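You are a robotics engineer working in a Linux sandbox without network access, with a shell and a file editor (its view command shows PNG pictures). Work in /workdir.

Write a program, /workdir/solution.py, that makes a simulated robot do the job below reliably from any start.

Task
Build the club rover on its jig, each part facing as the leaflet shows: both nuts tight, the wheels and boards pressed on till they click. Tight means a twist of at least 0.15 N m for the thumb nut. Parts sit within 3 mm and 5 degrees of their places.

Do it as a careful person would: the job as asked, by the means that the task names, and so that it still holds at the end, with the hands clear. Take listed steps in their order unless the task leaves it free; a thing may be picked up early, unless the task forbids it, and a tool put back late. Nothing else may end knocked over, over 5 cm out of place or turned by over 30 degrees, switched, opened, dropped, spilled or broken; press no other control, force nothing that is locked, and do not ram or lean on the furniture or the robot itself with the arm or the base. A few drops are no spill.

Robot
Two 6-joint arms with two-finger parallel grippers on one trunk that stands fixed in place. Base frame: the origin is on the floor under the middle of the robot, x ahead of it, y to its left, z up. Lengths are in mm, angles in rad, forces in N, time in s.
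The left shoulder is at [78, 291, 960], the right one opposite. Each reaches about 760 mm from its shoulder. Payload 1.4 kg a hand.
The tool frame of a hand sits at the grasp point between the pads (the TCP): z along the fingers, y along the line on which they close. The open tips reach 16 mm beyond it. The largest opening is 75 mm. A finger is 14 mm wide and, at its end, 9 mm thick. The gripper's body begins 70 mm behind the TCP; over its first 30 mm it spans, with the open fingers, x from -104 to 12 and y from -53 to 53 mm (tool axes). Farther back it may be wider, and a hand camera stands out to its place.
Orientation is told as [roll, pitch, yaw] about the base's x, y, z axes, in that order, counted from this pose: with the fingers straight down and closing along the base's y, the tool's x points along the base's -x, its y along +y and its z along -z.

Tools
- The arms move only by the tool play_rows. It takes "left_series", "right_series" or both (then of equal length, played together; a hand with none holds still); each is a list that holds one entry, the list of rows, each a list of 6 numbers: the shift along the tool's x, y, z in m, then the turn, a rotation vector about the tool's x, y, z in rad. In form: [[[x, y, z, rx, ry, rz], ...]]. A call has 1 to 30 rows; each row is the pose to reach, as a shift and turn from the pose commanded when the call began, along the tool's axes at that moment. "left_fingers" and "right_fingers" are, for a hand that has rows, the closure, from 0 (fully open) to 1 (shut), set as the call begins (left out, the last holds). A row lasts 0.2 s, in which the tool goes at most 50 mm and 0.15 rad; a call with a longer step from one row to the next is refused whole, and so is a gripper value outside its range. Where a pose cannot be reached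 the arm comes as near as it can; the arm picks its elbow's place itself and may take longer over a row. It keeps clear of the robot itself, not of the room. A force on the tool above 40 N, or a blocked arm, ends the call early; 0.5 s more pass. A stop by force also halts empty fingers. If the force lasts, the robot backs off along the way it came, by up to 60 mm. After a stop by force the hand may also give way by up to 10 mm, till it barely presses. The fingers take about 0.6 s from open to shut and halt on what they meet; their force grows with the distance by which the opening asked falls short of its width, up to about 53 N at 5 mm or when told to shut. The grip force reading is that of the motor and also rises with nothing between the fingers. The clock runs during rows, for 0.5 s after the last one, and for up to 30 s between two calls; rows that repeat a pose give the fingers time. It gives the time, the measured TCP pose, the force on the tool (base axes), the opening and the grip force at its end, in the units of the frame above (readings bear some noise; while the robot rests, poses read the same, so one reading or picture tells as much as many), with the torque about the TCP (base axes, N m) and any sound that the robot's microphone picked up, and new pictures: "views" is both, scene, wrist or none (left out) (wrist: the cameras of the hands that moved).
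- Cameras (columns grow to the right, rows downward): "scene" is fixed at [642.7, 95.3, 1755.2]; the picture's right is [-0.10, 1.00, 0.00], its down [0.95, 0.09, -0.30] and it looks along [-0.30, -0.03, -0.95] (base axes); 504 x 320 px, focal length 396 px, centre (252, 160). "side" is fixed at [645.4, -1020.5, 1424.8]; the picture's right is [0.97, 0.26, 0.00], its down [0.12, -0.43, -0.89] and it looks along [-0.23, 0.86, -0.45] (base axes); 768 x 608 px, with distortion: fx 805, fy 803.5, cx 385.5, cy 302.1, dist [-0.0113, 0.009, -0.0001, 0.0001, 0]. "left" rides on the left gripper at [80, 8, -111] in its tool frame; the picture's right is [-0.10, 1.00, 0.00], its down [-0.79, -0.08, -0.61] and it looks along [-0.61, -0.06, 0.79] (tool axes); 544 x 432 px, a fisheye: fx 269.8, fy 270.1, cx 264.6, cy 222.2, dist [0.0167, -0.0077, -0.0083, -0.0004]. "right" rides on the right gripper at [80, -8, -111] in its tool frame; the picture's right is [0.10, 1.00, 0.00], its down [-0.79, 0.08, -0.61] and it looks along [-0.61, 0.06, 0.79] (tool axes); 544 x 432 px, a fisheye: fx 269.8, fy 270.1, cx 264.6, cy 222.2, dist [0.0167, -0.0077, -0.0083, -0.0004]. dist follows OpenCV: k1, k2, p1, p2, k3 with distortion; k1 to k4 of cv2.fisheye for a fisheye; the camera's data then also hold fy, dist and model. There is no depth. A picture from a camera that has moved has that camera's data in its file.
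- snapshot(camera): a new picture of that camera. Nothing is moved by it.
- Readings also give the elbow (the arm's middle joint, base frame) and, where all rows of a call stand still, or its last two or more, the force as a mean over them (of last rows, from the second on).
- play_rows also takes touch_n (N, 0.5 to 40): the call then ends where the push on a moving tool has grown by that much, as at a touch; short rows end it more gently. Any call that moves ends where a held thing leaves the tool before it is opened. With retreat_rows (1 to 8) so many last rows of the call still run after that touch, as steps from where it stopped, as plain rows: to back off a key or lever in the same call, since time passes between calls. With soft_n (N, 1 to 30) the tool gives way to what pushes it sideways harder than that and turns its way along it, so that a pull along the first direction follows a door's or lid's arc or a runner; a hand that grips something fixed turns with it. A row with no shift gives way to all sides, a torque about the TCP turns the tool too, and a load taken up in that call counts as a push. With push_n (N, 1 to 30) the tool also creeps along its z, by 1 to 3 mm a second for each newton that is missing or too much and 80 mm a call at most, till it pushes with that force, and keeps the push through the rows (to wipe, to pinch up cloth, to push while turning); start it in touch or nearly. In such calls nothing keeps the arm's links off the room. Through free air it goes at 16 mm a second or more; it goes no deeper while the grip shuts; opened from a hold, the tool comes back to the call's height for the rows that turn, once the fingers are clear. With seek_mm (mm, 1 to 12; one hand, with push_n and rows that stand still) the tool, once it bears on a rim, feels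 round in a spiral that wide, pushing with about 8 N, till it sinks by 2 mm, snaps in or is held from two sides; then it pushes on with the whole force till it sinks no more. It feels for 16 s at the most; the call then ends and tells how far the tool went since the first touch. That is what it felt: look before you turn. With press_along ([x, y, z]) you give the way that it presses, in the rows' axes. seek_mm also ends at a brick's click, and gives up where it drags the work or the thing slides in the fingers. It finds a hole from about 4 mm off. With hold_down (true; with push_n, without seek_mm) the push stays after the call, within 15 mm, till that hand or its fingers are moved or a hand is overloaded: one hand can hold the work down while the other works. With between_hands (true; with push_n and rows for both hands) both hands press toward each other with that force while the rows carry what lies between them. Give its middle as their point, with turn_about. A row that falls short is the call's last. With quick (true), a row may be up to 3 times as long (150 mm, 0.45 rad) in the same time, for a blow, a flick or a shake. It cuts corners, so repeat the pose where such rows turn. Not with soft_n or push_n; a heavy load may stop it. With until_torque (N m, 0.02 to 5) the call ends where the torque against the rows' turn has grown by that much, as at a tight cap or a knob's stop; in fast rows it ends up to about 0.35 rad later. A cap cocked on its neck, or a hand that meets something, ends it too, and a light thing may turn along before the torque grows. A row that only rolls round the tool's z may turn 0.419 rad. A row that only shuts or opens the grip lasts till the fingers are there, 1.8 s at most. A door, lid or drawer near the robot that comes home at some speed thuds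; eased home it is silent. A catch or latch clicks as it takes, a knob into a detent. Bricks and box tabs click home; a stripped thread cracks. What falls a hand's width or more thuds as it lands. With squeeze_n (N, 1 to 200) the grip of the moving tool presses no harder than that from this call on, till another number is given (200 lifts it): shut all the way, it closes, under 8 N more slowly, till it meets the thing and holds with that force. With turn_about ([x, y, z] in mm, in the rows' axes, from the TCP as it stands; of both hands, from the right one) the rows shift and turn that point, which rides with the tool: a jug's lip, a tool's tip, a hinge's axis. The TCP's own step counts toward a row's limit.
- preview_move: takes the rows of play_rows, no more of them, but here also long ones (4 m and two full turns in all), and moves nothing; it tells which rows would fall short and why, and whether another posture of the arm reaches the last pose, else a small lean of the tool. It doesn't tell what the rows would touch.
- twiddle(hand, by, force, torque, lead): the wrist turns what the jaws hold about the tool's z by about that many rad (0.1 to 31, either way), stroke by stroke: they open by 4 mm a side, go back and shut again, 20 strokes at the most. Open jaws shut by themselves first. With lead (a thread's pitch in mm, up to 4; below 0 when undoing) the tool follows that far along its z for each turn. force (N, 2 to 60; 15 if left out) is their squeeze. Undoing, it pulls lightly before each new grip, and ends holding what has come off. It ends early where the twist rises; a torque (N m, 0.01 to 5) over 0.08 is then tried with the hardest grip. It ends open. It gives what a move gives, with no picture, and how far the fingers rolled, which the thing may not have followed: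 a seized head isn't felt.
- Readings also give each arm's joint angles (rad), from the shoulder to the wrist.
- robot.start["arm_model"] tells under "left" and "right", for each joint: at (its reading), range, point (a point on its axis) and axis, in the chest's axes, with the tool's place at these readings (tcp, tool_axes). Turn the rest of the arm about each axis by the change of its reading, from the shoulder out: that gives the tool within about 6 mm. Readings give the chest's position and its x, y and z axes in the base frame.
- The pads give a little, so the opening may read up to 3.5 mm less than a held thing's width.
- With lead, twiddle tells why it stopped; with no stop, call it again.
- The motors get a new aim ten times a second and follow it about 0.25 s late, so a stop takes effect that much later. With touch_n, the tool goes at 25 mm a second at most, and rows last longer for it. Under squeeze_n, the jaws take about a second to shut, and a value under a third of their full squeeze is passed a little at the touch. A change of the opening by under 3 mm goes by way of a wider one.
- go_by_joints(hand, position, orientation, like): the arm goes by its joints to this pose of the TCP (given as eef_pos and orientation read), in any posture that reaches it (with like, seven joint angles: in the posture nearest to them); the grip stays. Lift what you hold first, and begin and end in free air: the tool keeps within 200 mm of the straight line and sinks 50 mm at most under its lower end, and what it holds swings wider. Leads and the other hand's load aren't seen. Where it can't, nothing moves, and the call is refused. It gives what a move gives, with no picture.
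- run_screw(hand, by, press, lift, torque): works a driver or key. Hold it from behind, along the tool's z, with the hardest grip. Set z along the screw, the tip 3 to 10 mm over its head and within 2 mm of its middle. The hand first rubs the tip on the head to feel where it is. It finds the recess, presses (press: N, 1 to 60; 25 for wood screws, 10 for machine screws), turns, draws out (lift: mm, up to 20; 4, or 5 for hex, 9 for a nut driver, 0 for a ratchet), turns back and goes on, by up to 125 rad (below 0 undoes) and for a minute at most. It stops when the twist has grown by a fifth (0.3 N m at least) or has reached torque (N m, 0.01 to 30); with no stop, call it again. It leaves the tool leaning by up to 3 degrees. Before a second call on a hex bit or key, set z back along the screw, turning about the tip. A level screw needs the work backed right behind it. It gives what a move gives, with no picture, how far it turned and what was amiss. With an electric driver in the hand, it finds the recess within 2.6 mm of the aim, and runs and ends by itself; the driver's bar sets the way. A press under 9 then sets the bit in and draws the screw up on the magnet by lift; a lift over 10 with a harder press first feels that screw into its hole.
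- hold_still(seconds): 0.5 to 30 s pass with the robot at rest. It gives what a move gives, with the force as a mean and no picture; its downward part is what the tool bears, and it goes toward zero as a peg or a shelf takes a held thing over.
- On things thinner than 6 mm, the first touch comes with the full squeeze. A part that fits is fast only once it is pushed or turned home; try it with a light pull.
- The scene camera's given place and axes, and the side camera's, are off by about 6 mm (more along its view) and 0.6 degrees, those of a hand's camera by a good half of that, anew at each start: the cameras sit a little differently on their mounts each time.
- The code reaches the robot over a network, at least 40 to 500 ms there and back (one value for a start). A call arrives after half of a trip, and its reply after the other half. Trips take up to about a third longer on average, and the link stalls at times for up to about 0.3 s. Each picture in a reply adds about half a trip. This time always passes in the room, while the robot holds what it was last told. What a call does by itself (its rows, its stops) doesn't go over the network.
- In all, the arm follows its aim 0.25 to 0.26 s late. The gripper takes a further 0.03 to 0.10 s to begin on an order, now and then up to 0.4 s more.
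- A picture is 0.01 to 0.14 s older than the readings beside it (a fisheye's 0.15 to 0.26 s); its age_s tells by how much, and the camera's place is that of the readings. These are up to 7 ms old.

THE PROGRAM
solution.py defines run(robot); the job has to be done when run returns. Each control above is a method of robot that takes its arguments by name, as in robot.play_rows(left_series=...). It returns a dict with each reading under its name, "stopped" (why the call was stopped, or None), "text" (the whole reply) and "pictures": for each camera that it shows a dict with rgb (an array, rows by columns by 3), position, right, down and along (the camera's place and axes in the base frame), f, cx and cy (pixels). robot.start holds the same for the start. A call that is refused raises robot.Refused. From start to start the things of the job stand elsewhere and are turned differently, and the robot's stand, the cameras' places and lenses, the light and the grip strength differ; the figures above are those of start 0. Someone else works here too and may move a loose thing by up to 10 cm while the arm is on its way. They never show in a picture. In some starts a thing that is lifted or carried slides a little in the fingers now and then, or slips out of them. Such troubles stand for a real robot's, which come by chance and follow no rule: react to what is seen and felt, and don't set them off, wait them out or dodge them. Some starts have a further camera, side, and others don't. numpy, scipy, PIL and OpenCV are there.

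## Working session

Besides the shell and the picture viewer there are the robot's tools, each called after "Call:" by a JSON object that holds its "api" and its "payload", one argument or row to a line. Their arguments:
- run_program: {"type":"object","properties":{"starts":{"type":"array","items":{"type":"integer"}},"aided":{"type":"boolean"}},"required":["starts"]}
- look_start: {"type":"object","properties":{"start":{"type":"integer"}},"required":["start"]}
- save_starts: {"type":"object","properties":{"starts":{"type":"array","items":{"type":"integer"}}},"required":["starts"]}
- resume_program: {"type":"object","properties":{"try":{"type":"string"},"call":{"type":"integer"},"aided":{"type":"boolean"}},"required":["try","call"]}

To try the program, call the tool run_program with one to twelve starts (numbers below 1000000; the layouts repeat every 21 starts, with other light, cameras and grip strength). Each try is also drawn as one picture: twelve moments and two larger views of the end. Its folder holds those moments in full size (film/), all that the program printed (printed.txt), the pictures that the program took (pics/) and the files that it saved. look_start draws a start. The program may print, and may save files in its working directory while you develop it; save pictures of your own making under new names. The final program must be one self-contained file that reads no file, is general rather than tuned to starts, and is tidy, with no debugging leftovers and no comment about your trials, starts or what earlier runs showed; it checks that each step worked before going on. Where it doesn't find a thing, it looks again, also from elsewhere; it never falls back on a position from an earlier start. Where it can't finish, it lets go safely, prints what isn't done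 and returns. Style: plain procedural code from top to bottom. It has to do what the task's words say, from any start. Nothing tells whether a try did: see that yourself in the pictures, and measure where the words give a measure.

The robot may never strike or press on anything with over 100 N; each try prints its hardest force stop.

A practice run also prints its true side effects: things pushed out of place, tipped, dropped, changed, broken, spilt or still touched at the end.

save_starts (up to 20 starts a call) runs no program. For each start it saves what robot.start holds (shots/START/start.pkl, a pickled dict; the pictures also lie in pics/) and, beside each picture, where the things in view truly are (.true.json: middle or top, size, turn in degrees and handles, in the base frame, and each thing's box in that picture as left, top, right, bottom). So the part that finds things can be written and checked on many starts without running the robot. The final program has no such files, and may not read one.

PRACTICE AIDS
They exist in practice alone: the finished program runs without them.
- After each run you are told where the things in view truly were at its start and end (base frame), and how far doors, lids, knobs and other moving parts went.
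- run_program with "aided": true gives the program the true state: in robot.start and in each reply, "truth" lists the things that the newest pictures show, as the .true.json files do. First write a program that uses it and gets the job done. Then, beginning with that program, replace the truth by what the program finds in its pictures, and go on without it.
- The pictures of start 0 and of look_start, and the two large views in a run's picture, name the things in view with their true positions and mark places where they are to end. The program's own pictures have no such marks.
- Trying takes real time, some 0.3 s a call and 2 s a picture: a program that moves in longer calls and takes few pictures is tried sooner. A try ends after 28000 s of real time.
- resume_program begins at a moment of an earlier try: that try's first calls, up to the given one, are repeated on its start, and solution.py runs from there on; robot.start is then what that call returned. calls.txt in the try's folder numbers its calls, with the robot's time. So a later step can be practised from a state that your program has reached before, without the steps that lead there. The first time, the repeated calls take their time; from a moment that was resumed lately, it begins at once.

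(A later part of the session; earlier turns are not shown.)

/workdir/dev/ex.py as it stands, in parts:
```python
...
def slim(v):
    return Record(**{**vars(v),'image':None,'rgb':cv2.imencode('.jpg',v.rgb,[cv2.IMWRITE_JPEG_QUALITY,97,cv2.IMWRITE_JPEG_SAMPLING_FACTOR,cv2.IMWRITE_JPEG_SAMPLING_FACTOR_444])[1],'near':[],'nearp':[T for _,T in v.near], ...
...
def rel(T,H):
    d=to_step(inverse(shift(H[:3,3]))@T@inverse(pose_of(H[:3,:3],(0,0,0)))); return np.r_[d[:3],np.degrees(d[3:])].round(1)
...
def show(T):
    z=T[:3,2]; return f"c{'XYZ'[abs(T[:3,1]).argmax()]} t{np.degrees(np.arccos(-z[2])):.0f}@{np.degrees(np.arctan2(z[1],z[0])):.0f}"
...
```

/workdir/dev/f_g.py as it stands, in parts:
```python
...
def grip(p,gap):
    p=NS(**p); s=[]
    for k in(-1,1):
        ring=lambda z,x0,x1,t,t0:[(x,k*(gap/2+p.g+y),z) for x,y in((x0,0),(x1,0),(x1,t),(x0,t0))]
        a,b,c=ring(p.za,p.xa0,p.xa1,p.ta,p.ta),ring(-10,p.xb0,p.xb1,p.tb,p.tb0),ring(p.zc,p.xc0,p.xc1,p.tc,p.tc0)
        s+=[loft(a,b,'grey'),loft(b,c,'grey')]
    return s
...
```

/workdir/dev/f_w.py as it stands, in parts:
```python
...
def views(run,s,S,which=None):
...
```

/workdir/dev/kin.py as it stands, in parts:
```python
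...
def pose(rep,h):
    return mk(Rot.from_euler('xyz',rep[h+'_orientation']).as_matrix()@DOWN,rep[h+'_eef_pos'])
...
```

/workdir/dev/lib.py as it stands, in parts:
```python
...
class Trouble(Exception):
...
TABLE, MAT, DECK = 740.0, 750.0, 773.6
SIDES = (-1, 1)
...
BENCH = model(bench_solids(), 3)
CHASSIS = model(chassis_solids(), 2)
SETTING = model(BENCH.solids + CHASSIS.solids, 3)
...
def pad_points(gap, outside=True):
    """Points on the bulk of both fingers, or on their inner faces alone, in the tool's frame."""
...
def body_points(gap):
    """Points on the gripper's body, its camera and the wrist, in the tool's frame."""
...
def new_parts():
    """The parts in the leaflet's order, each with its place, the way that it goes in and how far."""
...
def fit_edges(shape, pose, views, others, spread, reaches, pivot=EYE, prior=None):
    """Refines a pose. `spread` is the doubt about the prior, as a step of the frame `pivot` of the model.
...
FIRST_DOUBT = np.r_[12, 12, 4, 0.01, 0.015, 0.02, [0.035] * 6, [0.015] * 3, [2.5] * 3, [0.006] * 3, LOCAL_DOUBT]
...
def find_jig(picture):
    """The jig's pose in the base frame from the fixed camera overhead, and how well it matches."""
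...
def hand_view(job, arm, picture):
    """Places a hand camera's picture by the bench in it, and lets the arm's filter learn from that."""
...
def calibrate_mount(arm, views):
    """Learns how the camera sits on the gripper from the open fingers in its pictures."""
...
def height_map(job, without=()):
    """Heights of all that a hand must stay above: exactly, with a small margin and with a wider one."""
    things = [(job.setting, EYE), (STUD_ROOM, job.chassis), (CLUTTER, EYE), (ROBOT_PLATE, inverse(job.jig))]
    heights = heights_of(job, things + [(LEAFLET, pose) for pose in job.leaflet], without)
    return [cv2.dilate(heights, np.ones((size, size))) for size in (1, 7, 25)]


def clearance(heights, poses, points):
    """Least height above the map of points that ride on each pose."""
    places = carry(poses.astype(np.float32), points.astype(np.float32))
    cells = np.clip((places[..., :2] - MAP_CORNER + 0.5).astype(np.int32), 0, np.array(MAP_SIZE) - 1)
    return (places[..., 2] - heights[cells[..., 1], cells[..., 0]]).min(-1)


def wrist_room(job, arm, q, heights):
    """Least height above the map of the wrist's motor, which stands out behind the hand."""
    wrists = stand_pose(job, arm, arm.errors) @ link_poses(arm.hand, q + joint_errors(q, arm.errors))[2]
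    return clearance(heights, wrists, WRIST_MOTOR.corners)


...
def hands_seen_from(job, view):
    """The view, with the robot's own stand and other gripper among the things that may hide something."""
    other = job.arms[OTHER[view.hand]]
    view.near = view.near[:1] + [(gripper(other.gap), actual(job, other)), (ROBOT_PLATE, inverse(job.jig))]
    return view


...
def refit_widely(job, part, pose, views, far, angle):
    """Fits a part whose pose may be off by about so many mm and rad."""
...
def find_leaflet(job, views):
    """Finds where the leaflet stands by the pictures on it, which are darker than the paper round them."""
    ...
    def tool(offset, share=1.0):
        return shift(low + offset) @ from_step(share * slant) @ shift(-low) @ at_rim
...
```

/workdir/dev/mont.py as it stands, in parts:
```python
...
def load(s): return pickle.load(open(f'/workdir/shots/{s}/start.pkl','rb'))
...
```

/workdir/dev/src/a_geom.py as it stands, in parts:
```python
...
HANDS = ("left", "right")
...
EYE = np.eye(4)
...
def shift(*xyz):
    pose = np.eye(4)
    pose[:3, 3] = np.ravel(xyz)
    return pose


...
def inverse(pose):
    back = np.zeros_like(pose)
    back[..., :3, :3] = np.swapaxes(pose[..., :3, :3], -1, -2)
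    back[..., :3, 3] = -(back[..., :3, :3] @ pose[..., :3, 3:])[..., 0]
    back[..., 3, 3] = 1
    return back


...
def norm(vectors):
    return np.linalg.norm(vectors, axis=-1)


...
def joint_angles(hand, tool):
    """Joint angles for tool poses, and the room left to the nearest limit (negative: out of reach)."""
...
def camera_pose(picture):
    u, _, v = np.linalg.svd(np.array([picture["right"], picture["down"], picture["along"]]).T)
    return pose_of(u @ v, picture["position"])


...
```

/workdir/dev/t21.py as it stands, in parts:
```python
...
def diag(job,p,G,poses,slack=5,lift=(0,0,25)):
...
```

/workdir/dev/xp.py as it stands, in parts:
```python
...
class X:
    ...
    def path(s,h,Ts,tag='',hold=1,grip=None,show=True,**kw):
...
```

View /workdir/v/b.png

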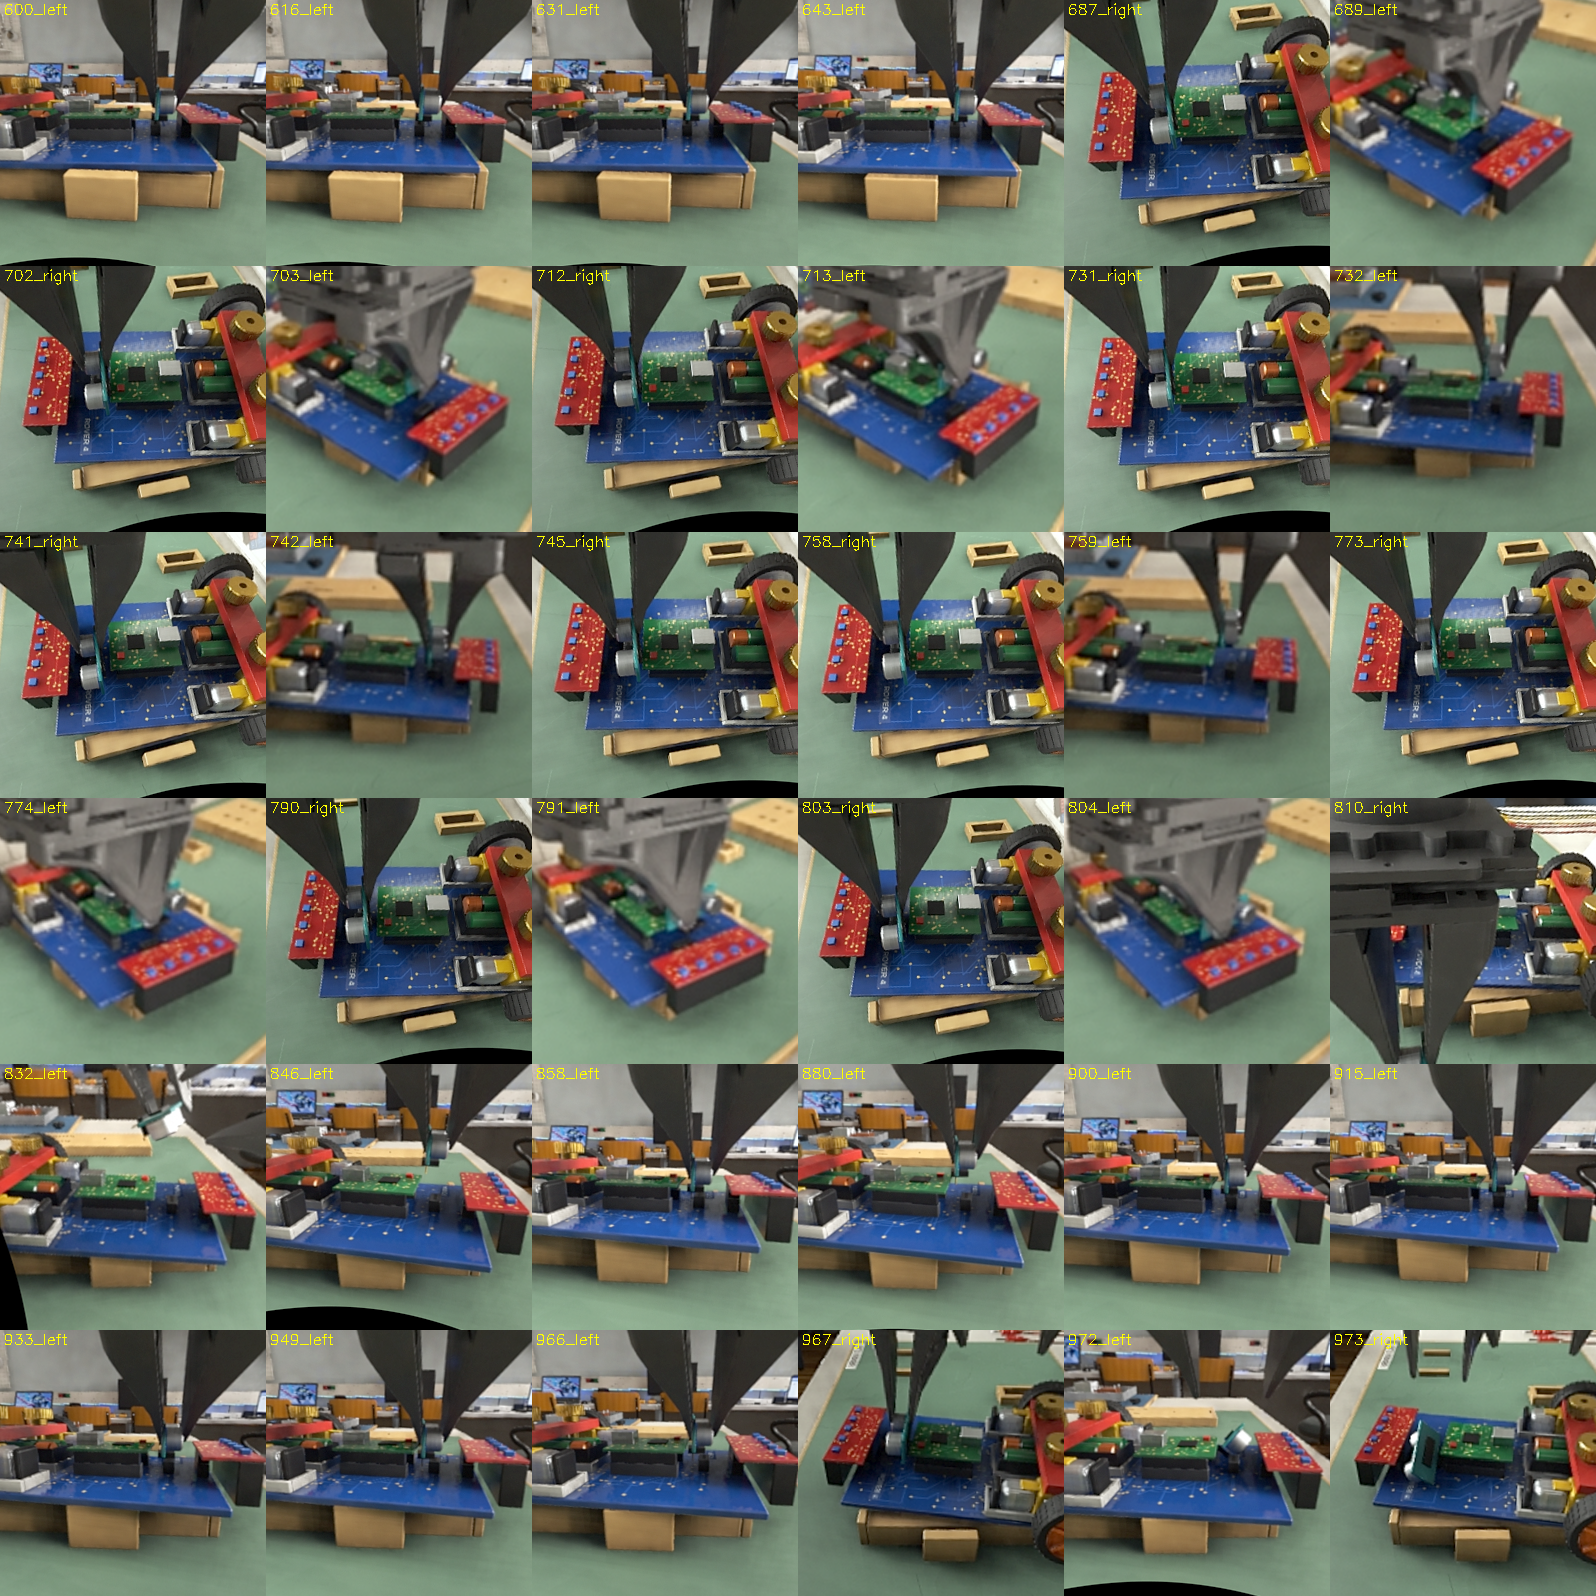

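View /workdir/v/a.png

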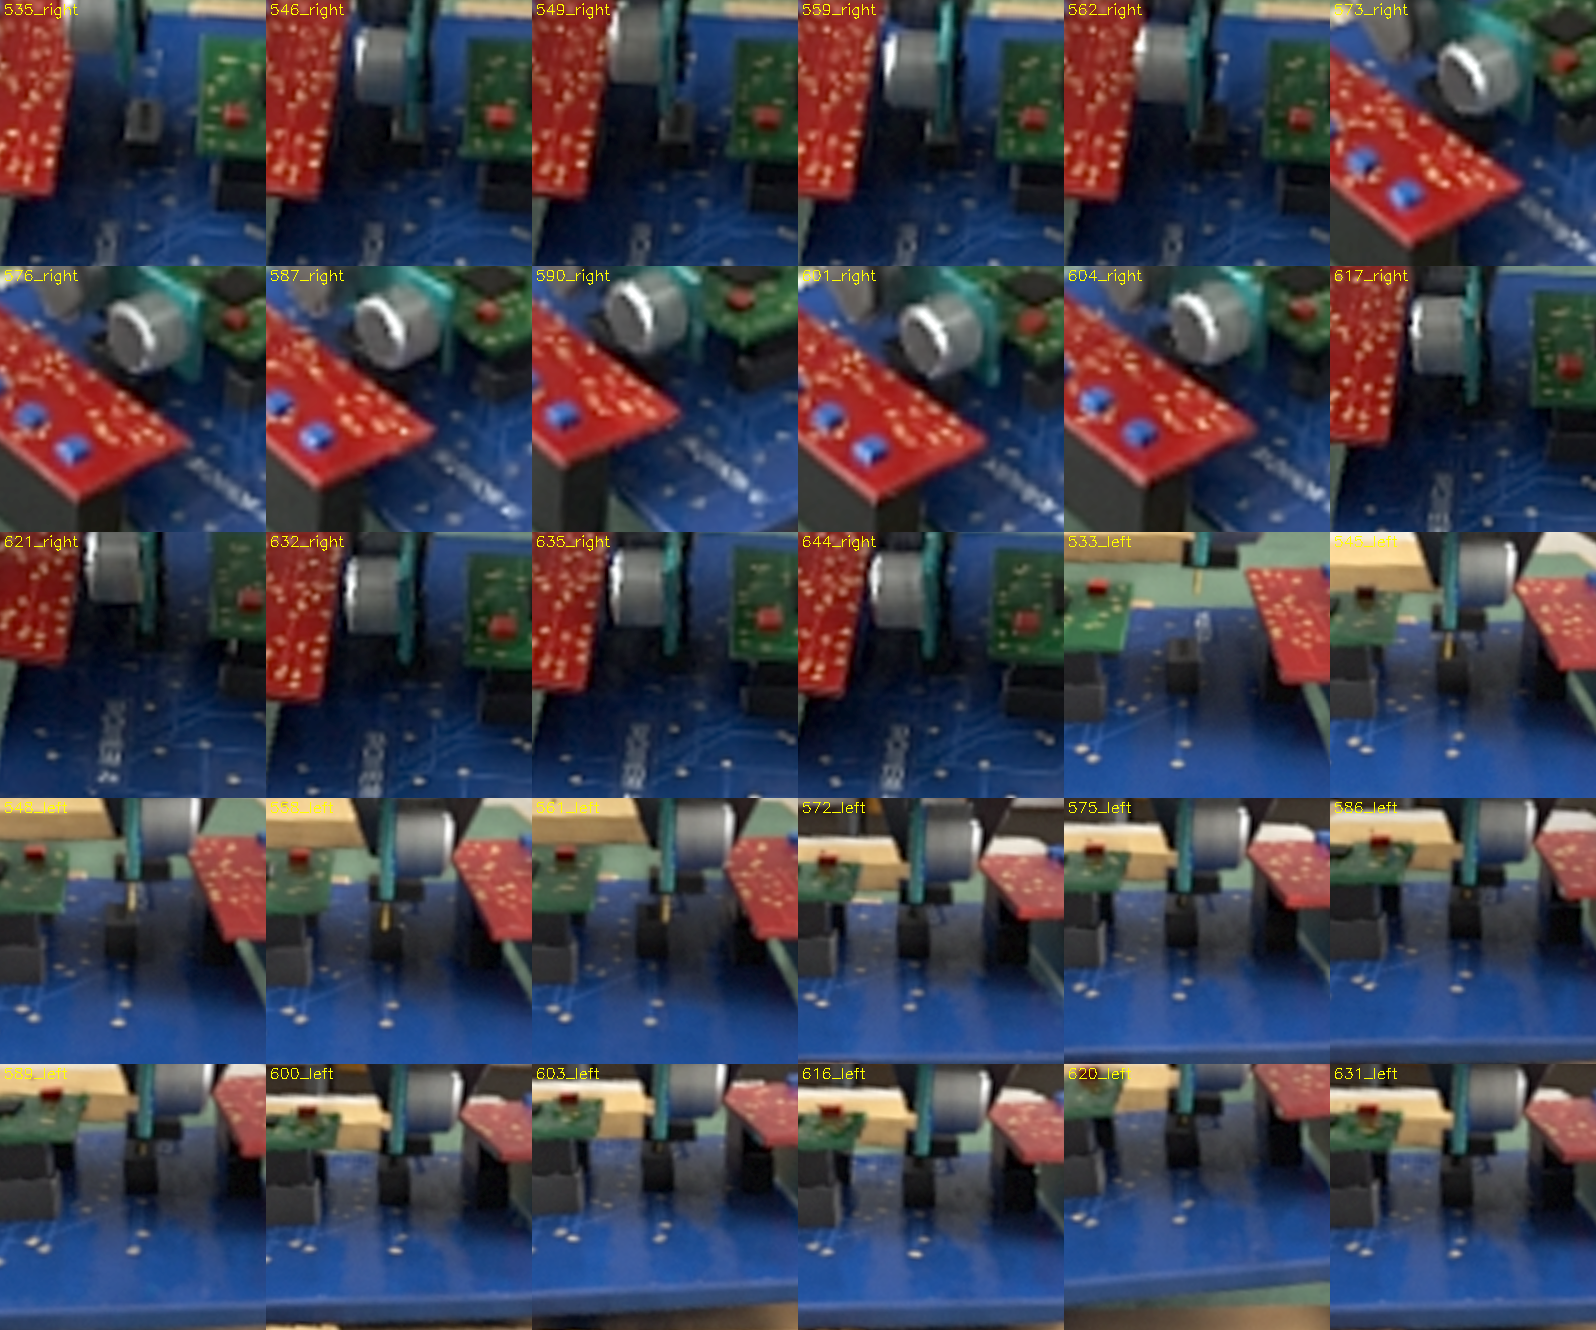

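```bash
cd /workdir/dev; export OMP_NUM_THREADS=1 OPENBLAS_NUM_THREADS=1; cat > rp.py <<'E'
# rebuild a job state from the pictures of a tidy run
from ex import *
import glob,json
def pics(run):
    fs=sorted(glob.glob(f'/workdir/runs/{run}/pics/*.png'),key=lambda f:int(f.split('/')[-1].split('_')[0]))
    calls=[int(l.split()[0]) for l in open(f'/workdir/runs/{run}/calls.txt') if 'snapshot' in l]
    def ld(f):
        p=json.load(open(f[:-3]+'json')); p['rgb']=cv2.imread(f)[...,::-1].copy(); return p
    st={f.split('_')[-1][:-4]:ld(f) for f in fs if '/000_' in f}
    fs=[f for f in fs if '/000_' not in f]
    return st,[(c,int(f.split('/')[-1].split('_')[0]),f.split('_')[-1][:-4],f) for c,f in zip(calls,fs)],ld
def rebuild(run,upto,gaps={},done_from={},skip=()):
    st,ps,ld=pics(run)
    z=pickle.load(open('/workdir/runs/065_start442/ck_0.pkl','rb'))['arms']
    job=Record(robot=Record(n=0,last={'time_s':0}),parts=new_parts(),heard=[],clicks=0,chassis=EYE,setting=SETTING,leaflet=[shift(s*80,172,0) for s in SIDES],arms={})
    for h in HANDS:
        m=z[h]['mount']; read=camera_pose(st[h])@inverse(m); q=joint_angles(h,read)[0]
        job.arms[h]=Record(hand=h,aim=read,lost=True,q=q,q_seen=q,gap=75,held=None,grip=None,width=0,fit=0,lead=np.zeros(6),errors=np.zeros(27),doubt=np.diag(FIRST_DOUBT**2),gain=np.ones(3),mount=m)
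    job.jig,_=find_jig(st['scene']); V={}
    for k,(c,i,h,f) in enumerate(ps):
        if i>upto: break
        if skip and skip[0]<i<skip[1]: continue
        for n,at in done_from.items():
            if i>=at: job.parts[n].pose=job.parts[n].home; job.parts[n].done=True; job.parts[n].fast=n>3
        arm=job.arms[h]; p=ld(f); arm.q=joint_angles(h,camera_pose(p)@inverse(arm.mount))[0]
        arm.gap=75
        for (a,b,hh),g in gaps.items():
            if a<=i<=b and hh==h: arm.gap=g
        job.robot.n=c; V[i]=hands_seen_from(job,lib.hand_view(job,arm,p)); V[i].call=c
        if k==11:
            for a in job.arms.values(): print('mount',calibrate_mount(a,[v for v in V.values() if v.hand==a.hand]))
            find_leaflet(job,list(V.values()))
    return job,V
E
cat > t1.py <<'E'
from rp import *
job,V=rebuild('066_start474',650,{(530,650,'left'):12},{0:72,1:100,2:130,3:156,4:290,5:392,6:423,7:451,8:476,9:502},skip=(100,400))
pickle.dump((job,{i:slim(v) for i,v in V.items() if i>500}),open('r474.pkl','wb'))
part=job.parts[10]; pose=shift(0,0,14)@part.home
for a,b in [(533,535),(545,546),(548,549),(558,559),(561,562),(572,573),(575,576),(586,587),(589,590),(600,601),(603,604),(616,617),(620,621),(631,632),(634,635),(643,644)]:
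    vs=[V[a],V[b]]
    ch=fit_edges(CHASSIS,EYE,vs,[(BENCH,EYE)],(2,2,2,.03,.03,.02),(8,4,2),shift(0,0,DECK))
    ch0=fit_edges(CHASSIS,EYE,vs,[(BENCH,EYE)],(0.7,0.7,0.1,0.001,0.001,0.007),(4,2),shift(0,0,DECK))
    if a>533: pose=V[a].tool@grip
    f=refit_widely(job,part,pose,vs,3,.1); grip=inverse(V[a].tool)@f.pose
    print(a,V[a].call,'chassis',rel(ch.pose@shift(0,-59,DECK),shift(0,-59,DECK)),round(ch.score,2),round(ch0.score,2),'sonar',rel(inverse(ch.pose)@f.pose,part.home),round(f.score,2),'grip',grip[:3,3].round(1),show(V[a].tool),V[a].q.round(2))
    part.pose=None; T=inverse(ch.pose)@V[a].tool
    print('     finger clr',clearance(height_map(job,[part])[0],T,pad_points(12)).round(1),'body',clearance(height_map(job,[part])[0],T,body_points(12)).round(1),'wrist',wrist_room(job,job.arms['left'],V[a].q,height_map(job,[part])[0]).round(1))
E
time python3 t1.py
```

```text
mount True
mount True
leaflet [-40. 170.] -2 2.51 0.18
 [anew 0.32 0.32 2527 [ 1.85  0.27 -0.95 -0.    0.   -0.  ]] [anew 0.31 0.31 2536 [ 1.88  0.24 -0.27  0.   -0.   -0.  ]] [anew 0.31 0.31 391 [ 3.01 -0.31 -0.96  0.01 -0.01 -0.01]] [anew 0.25 0.27 482 [-0.36 -0.98  0.23 -0.    0.01 -0.01]] [anew 0.31 0.29 341 [ 1.59  1.   -0.79  0.01 -0.   -0.01]] [anew 0.29 0.28 348 [-0.59 -1.01  1.35  0.    0.01 -0.01]] [anew 0.22 0.2 563 [-1.86 -3.18  3.84 -0.    0.   -0.01]] [anew 0.31 0.3 351 [ 1.37  0.27  1.65  0.01 -0.01 -0.01]] [anew 0.29 0.27 407 [ 2.3   0.27  1.36  0.01 -0.02 -0.01]]533 479 chassis [-0.9 -0.1 -0.5  0.6 -0.6 -0.6] 0.15 0.16 sonar [-0.9 -3.  21.2  0.6  2.9 -0.3] 0.5 grip [-3.5  5.1 19.8] cY t49@0 [-0.57  0.78  1.51  0.28  0.71  0.81]
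     finger clr 21.8 body 77.6 wrist 211.2
545 491 chassis [-0.5 -0.4 -0.1  0.2 -0.2 -0.3] 0.14 0.14 sonar [-4.   1.6  6.8 -0.5  3.5 -0.5] 0.44 grip [-3.   5.3 19.1] cY t48@-1 [-0.56  0.83  1.45  0.31  0.71  0.81]
     finger clr 7.8 body 63.4 wrist 197.5
548 494 chassis [-0.5  0.  -0.6  0.7 -0.6 -0.6] 0.15 0.16 sonar [-5.6 -1.3 11.4 -2.1  4.7 -0.3] 0.5 grip [-3.4  5.3 19.6] cY t47@-2 [-0.56  0.83  1.42  0.38  0.71  0.82]
     finger clr 13.1 body 68.6 wrist 188.1
558 504 chassis [-0.9 -0.  -0.6  0.5 -0.5 -0.8] 0.13 0.13 sonar [-4.1  0.7  6.1 -0.2  2.7  0.6] 0.44 grip [-2.8  5.2 19.8] cY t46@-1 [-0.57  0.84  1.42  0.36  0.69  0.83]
     finger clr 8.2 body 65.2 wrist 184.9
561 507 chassis [-0.7 -0.  -0.5  0.5 -0.6 -0.7] 0.15 0.15 sonar [-3.7 -2.1  7.8 -1.4  5.5 -0.2] 0.45 grip [-3.3  5.4 19.5] cY t47@-2 [-0.57  0.84  1.42  0.37  0.7   0.83]
     finger clr 9.5 body 65.9 wrist 185.6
572 517 chassis [-0.2  0.5 -0.5  0.2  0.3  0.1] 0.17 0.17 sonar [-0.6 -0.1  4.1 -0.2 -0.7 -0.2] 0.45 grip [-3.1  5.3 19.3] cY t52@-0 [-0.55  0.83  1.52  0.19  0.76  0.78]
     finger clr 4.4 body 51.3 wrist 190.1
575 520 chassis [-0.5 -0.3  0.7 -0.2  0.3  0.1] 0.16 0.16 sonar [-0.7  0.4  4.5 -0.6 -0.9 -0.4] 0.43 grip [-2.7  5.5 18.6] cY t52@-1 [-0.55  0.83  1.51  0.21  0.76  0.78]
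     finger clr 4.8 body 52.8 wrist 192.9
586 531 chassis [-2.8 -3.   2.4 -0.4  0.6 -0.8] 0.15 0.1 sonar [-1.4  0.1  4.4 -1.1  0.6  2.3] 0.41 grip [-1.7  6.2 17.1] cY t51@-0 [-0.56  0.8   1.53  0.2   0.74  0.78]
     finger clr 4.2 body 54.0 wrist 196.3
589 534 chassis [-2.6 -2.7  5.1 -1.8 -0.6 -0.6] 0.13 0.09 sonar [-3.3 -2.8  5.   0.7  2.5  0.5] 0.38 grip [-2.4  5.7 18.2] cY t50@-2 [-0.56  0.8   1.51  0.26  0.74  0.81]
     finger clr 5.0 body 60.3 wrist 200.1
600 545 chassis [ 1.  -1.8  2.  -0.8 -0.   0.4] 0.16 0.12 sonar [-1.3 -0.1  3.5  1.  -0.9 -1. ] 0.41 grip [-2.5  5.7 18. ] cY t53@-2 [-0.55  0.82  1.52  0.19  0.78  0.8 ]
     finger clr 3.0 body 49.7 wrist 191.7
603 548 chassis [-0.1 -0.1  4.4 -1.6 -0.1 -0.2] 0.15 0.11 sonar [-0.5 -1.6  3.9  0.5 -0.4  0. ] 0.39 grip [-2.   6.  17.4] cY t52@-2 [-0.55  0.82  1.5   0.22  0.78  0.81]
     finger clr 3.3 body 51.0 wrist 195.2
616 561 chassis [-2.  -0.8  2.3 -1.5  0.7 -0.8] 0.15 0.13 sonar [-0.7 -1.1  2.1  3.5 -5.   1.1] 0.4 grip [-2.4  5.3 19.5] cY t52@-1 [-0.55  0.81  1.53  0.2   0.76  0.81]
     finger clr 2.2 body 48.9 wrist 193.5
620 564 chassis [-2.1  1.9 -0.7 -0.1  1.4 -0.1] 0.08 0.06 sonar [-0.7 -2.2 14.9  0.3 -5.4 -0. ] 0.37 grip [-2.6  5.6 19.8] cY t51@-1 [-0.55  0.8   1.5   0.25  0.76  0.81]
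     finger clr 15.7 body 61.7 wrist 203.6
631 575 chassis [-2.5 -1.9  2.7 -1.7  0.5 -1.1] 0.15 0.1 sonar [-1.1 -0.4  2.4  2.4 -4.8  1.1] 0.4 grip [-2.   5.6 18.8] cY t52@-2 [-0.54  0.82  1.5   0.24  0.78  0.82]
     finger clr 2.7 body 49.7 wrist 192.5
634 578 chassis [-2.9 -2.2  3.5 -1.6 -0.1 -1.2] 0.13 0.08 sonar [-1.  -0.1  3.3  1.1 -3.7  1.2] 0.36 grip [-1.8  5.8 18.4] cY t52@-3 [-0.55  0.82  1.49  0.26  0.78  0.82]
     finger clr 3.9 body 53.8 wrist 194.9
643 587 chassis [-5.5 -2.6  2.  -1.4  1.3 -1.6] 0.15 0.1 sonar [-1.7 -0.8  2.8  2.9 -3.9  0.6] 0.4 grip [-1.5  5.6 18. ] cY t51@-3 [-0.54  0.82  1.49  0.28  0.78  0.86]
     finger clr 3.0 body 50.7 wrist 193.0
real	1m16.704s
user	1m11.927s
sys	0m1.196s
```

```bash
cd /workdir/dev; grep -n "def put_in" -A62 src/k_handle.py | grep -n dbg; grep -n "def measure" -A12 src/k_handle.py; grep -n "def push_home" -A18 src/k_handle.py | grep dbg; grep -n "def feel_in" -A22 src/k_handle.py | grep dbg; cd ../runs; awk '/sonar/{f=1} f' 065_start448/log.txt | cut -c1-260 | tail -70
```

```text
57:379-    print(" END", round(found.score, 2), np.round([along, across, angle], 1), "chassis", rel(job.chassis @ shift(0, 0, DECK), shift(0, 0, DECK))[[0, 1, 5]], job.heard)  #dbg
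273:def measure(job, arm, watched, anew=False):
274-    """Looks at the held part and the chassis with both hands' cameras, and if told to also from a new side."""
275-    views = [look(job, arm)] + ([hands_seen_from(job, look(job, job.arms[OTHER[arm.hand]]))] if watched else [])
276-    views += watch(job, arm, arm.held, views[1:]) if anew else []
277-    refit_chassis(job, views)
278-    if arm.held is not None:
279-        check_grip(job, arm, views)
280-    return views
281-
282-
283-def off_home(job, part):
284-    """How far a part is from its place along its way in and across it, and by how many degrees it is turned."""
285-    homes = job.chassis @ part.home @ part.kind.turns
263-        print("  push", round(force, 1), rel(part.pose, job.chassis @ seat)[:3], *job.heard, end="")  #dbg
264-    print()  #dbg
236-    print("  hover", rel(part.pose, job.chassis @ seat), end="")  #dbg
240-        print(" ", rel(part.pose, job.chassis @ seat)[:3], end="")  #dbg
248-    print(" ", is_in(job, arm, seat))  #dbg
 closely sonar [191. 107. 758.] [0.48 1.68 1.52]
## sonar right 21.0 cY t35@172 cY t66@166 8.8 t 1231.5
 refit 0.43 [0.82 0.54 1.47] True [ 0.  -0.1  0.  -0.   0.  -0.2] close [-3.9  1.9 -1.1]  gap 19.6 21.0
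## over to 13.4 cZ t46@23 cY t25@1
 grip 0.27 147 [-1.9 -0.2 -1.1 -0.1 -2.3  0.4]
 offered 0.41 81 [ 2.5  5.6 -4.2 -0.7 -1.8  0.8]
 offered 0.42 83 [ 1.5  1.9 -1.4  1.  -1.2 -0.7]
 close [ 0.4 -0.1  0.6]  gap 11.7 13.4
 grip 0.42 90 [ 3.3 -1.7  3.1  2.  -0.4  0.2]
 grip 0.41 85 [-1.4  1.3 -8.2 -1.7  9.4  0. ]
 watch 260 0.0 [-0.8 -0.2 -0.5] grip 0.53 271 [ 2.2  1.  -3.2 -0.9 -6.9 -0.2]
  hover [-0.3 -0.4  8.3 -0.1 -0.1  0.1]  [-0.3  0.5  4.5]  True
  push 4.0 [-0.8  0.1  3.3]  push 7.5 [-1.   0.   2.6]  push 10.5 [-1.5  0.   1.7]  push 13.0 [-1.8 -1.4  0.1]
 [anew 0.28 0.28 783 [-0.01  0.23 -0.54 -0.   -0.    0.  ]] grip 0.5 256 [-0.5 -0.6 -0.3  0.4 -1.4 -0.2]
 lacking 4.588379
 [anew 0.29 0.28 798 [-0.75  0.55 -1.02 -0.    0.    0.  ]] grip 0.31 285 [ 0.4 -0.7  2.4  0.3 -6.7 -2.2]
 [anew 0.29 0.28 781 [-1.12  0.32 -0.84 -0.    0.    0.  ]] grip 0.4 313 [  5.5  -0.8   2.2   0.1 -12.1   0.8]
  hover [ 0.5 -0.5  9.6 -0.2 -0.1  0. ]  [-0.7  0.9  4.6]  True
  push 4.0 [-1.1  0.8  3.2]  push 7.5 [-1.8  0.8  1.7]  push 10.5 [-1.8  0.6  0.5]  push 13.0 [-2.   0.4 -0.3]
 [anew 0.31 0.31 781 [-0.83  0.25 -0.25 -0.    0.    0.  ]] grip 0.51 310 [ 1.  -0.5 -0.8 -0.7 -4.1  0.3]
 lacking 9.4314575
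 [anew 0.32 0.32 799 [ 0.08  0.26 -0.06  0.   -0.    0.  ]] watch 220 0.0 [-0.8  0.4 -0.5] grip 0.49 550 [ 0.3  0.9  0.5 -1.1 -0.5 -0.5]
  hover [-0.9  1.2  9.6  0.2 -0.1 -0.3]  [-0.7  1.3  8.3]  [0.6 0.8 8.9]  [-1.4  1.2  9.2]  [1.  0.6 9.1]  [-0.5  1.4  8.8]  [-1.   1.4  9.1]  [-1.2  1.3  9.2]  [-1.4  0.7  9.9]  False
 grip 0.44 354 [-0.3 -0.9 -0.4  0.3  0.1 -0.1]
  hover [-0.6 -0.6  9.7  0.1 -0.4 -0. ]  [-0.8 -0.6  8.2]  [-0.4 -0.4  8.2]  [-0.7  0.1  7.7]  [-0.2 -0.2  8.5]  [-0.1  0.2  8.2]  [-3.1  0.5  8.5]  False
 grip 0.43 354 [-0.1  0.   0.1 -0.1 -0.1 -0.2]
  hover [ 0.8  1.3 10.1  0.2 -0.1  0.2]  [0.7 1.6 7.7]  [0.  1.6 8.5]  [-1.2  2.2  8.2]  [0.6 1.6 8.4]  [0.2 1.3 8.4]  [0.2 0.8 8.7]  [0.  0.5 9. ]  [0.  0.5 9. ]  [0.  0.5 9. ]  False
 watch 180 0.0 [-0.8 -0.2 -0.5] [anew 0.31 0.31 633 [-0.91  0.97  1.14  0.    0.01  0.  ]] grip 0.43 533 [-0.   1.  -0.   0.1 -0.4  0.2]
  hover [-0.4  0.1  9.4 -0.2  0.5  0. ]  [0.9 0.1 8.1]  [0.2 0.3 8.4]  [-0.1  0.5  8.4]  [ 0.9 -0.4  8.9]  [1.  0.5 8.3]  [-1.9  0.7  8.7]  False
 [anew 0.31 0.31 637 [-0.68  0.4  -0.2   0.    0.    0.  ]] grip 0.52 282 [ 0.1 -1.1 -0.2  0.4 -0.  -0.1]
  hover [-1.3  0.2  9.6  0.1  0.4 -0. ]  [-1.   0.4  8.4]  [-0.1  0.3  8.6]  [-0.9  0.9  8.4]  [0.2 0.3 8.7]  [0.4 0.6 8.3]  [-2.   0.7  8.7]  False
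 [anew 0.32 0.32 639 [-0.81  0.13  0.32  0.    0.    0.  ]] grip 0.51 287 [-0.   0.  -0.  -0.2 -0.2 -0.2]
  hover [ 1.4 -0.8 10.2  0.2  0.1 -0.4]  [ 1.2 -0.4  8.6]  [-0.6  0.3  8.6]  [-0.4  0.4  8.6]  [ 0.9 -0.4  9.1]  [ 0.8 -0.1  8.7]  [-1.5  0.4  9.1]  False
the sonar does not go in; trying again
 grip 0.44 95 [-1.7 -0.3  2.4 -0.3 -4.4 -0.5]
 closely sonar [-130.  -20.  770.] [0.52 2.48 6.9 ]
## sonar left 21.0 cY t25@1 cX t73@93 10.6 t 1537.9
 refit 0.54 [1.   0.63 2.3 ] True [-0.1  0.1 -0.1 -0.   0.   0.2] close [-0.9  0.5  0.6]  gap 19.8 21.0
## over to 13.4 cY t37@-172 cY t25@180
 grip 0.48 184 [ 0.4 -0.3  1.4 -0.2 -0.2 -0.2]
 offered 0.39 94 [-0.9 -1.4 -3.7  0.4 -0.8  1.6]
 offered 0.34 78 [-4.7 -1.4  1.4  0.2 -1.   0.4]
 close [-0.5 -0.2  0.5]  gap 11.8 13.4
 grip 0.46 108 [-6.4  0.5 -1.1 -1.1 -1.1  0. ]
 grip 0.37 112 [ 0.1 -0.1  1.   0.2 -1.4 -0.4]
 watch 370 0.0 [ 0.8 -0.1 -0.5] grip 0.38 214 [ 0.6 -1.7 -0.5  0.5  0.5 -0.6]
  hover [-0.1 -0.5  9.1  0.  -0.2 -0.2]  [-0.1 -0.2  6. ]  True
  push 4.0 [-0.6 -0.9  5. ]  push 7.5 [-0.7 -1.4  3.7]  push 10.5 [-1.5 -2.9  2.5]  push 12.6 [-1.3 -2.1  2.3]
 grip 0.39 203 [-0.4  1.7  1.1 -0.5 -2.   0.5]
 lacking -2.1096191
 grip 0.37 205 [-0.2  0.1  0.1 -0.2 -0.8 -0.3]
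  hover [-0.   0.1 10.1 -0.1  0.6 -0.2]  [0.8 0.2 4.9]  True
  push 4.0 [0.8 0.  4.4]  push 7.5 [ 1.3 -0.4  2.8]  push 10.5 [ 0.3 -1.5  1.8]  push 13.0 [ 1.6 -0.7  1.2]
 grip 0.39 201 [-0.2  0.   0.3 -0.  -0.2  0.5]
 lacking -2.2019043
 watch 370 0.1 [ 0.7  0.5 -0.5] grip 0.41 442 [ 1.7 -1.3 -0.7  0.4  0.4 -1.1]
  hover [-0.3  0.8  6.4  0.1 -0.3  0.1]  [-2.2 -0.7  4.7]  True
  push 4.0 [-1.5 -0.9  2.8]  push 7.5 [-0.8 -1.3  0.4] >> 697 ['heard: snap']   push 10.5 [-0.7 -1.8 -3.7] 1
 END 0.38 [-1.3  0.3  1.6] chassis [ 0.5  0.4 -0. ] [1]
CKPT 11 703 t 1698.2
DONE [('battery ', np.True_), ('left mot', np.True_), ('right mo', np.True_), ('clamp', np.True_), ('left thu', np.True_), ('right th', np.True_), ('left whe', True), ('right wh', True), ('controll', True), ('line sen', True), ('sonar', True)] t 1711.1
```

```bash
cd /workdir/dev; export OMP_NUM_THREADS=1; cat > t2.py <<'E'
from ex import *
import glob,os
home=new_parts()[10].home
for d in sorted(glob.glob('/workdir/runs/0[456]*')):
    if not (os.path.exists(d+'/trace.pkl') and os.path.exists(d+'/views.pkl')): continue
    try:
        T=pickle.load(open(d+'/trace.pkl','rb')); V=pickle.load(open(d+'/views.pkl','rb'))
    except Exception as e: continue
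    out=[]
    for t in T:
        if 'relax<put_in' in t.who and t.gap<47:
            vs=[v for v in V if v.call>t.n and v.hand==t.hand]
            if len(vs)<2 or vs[0].call>t.n+1: continue
            p0=vs[0].parts[10][1]; p1=vs[1].parts[10][1]
            if p0 is None or p1 is None or norm(p0[:3,3]-home[:3,3])>15 or vs[0].parts[9][1] is None: continue
            if vs[1].gap>t.gap+3: out.append('REL '+str(rel(inverse(vs[0].chassis)@p0,home)[2])); continue
            # grip as updated, roughly (the tool estimate at the second view is after its own update)
            g=inverse(vs[1].tool)@p1; r=rel(inverse(vs[1].chassis)@vs[0].tool@g,home)
            out.append(f"{r[2]}({np.hypot(*r[:2]):.1f},{norm(r[3:]):.0f})")
    if out: print(d[-14:],out)
E
timeout 500 python3 t2.py
```

```text
s/045_start234 ['6.6(3.3,2)', 'REL 3.3']
s/046_start237 ['5.9(0.9,1)', '5.6(1.9,1)']
s/046_start246 ['REL 2.9']
s/047_start257 ['6.3(2.8,1)', 'REL 3.2']
s/047_start265 ['REL 1.1']
s/047_start272 ['REL 4.0']
s/051_start254 ['5.9(1.3,1)']
s/051_start258 ['4.6(0.6,0)', '4.8(0.9,1)', '4.1(0.4,0)', '4.8(2.8,0)', '4.9(2.5,1)', '5.0(2.1,1)', '5.3(1.8,1)', 'REL 4.7']
s/053_start277 ['4.6(1.6,1)']
s/053_start279 ['4.7(3.7,0)']
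s/055_start274 ['REL 1.5']
s/055_start284 ['6.1(2.3,2)']
s/055_start291 ['5.0(0.6,1)']
s/055_start353 ['-5.6(3.6,12)']
s/056_start420 ['7.2(4.0,1)']
s/056_start437 ['3.5(2.7,0)', '4.9(0.9,1)']
s/061_start443 ['0.4(4.7,1)']
s/061_start456 ['REL 2.7']
s/061_start461 ['REL 3.9']
s/065_start448 ['-0.8(1.0,1)', '7.8(1.2,3)', '7.7(2.9,3)']
```

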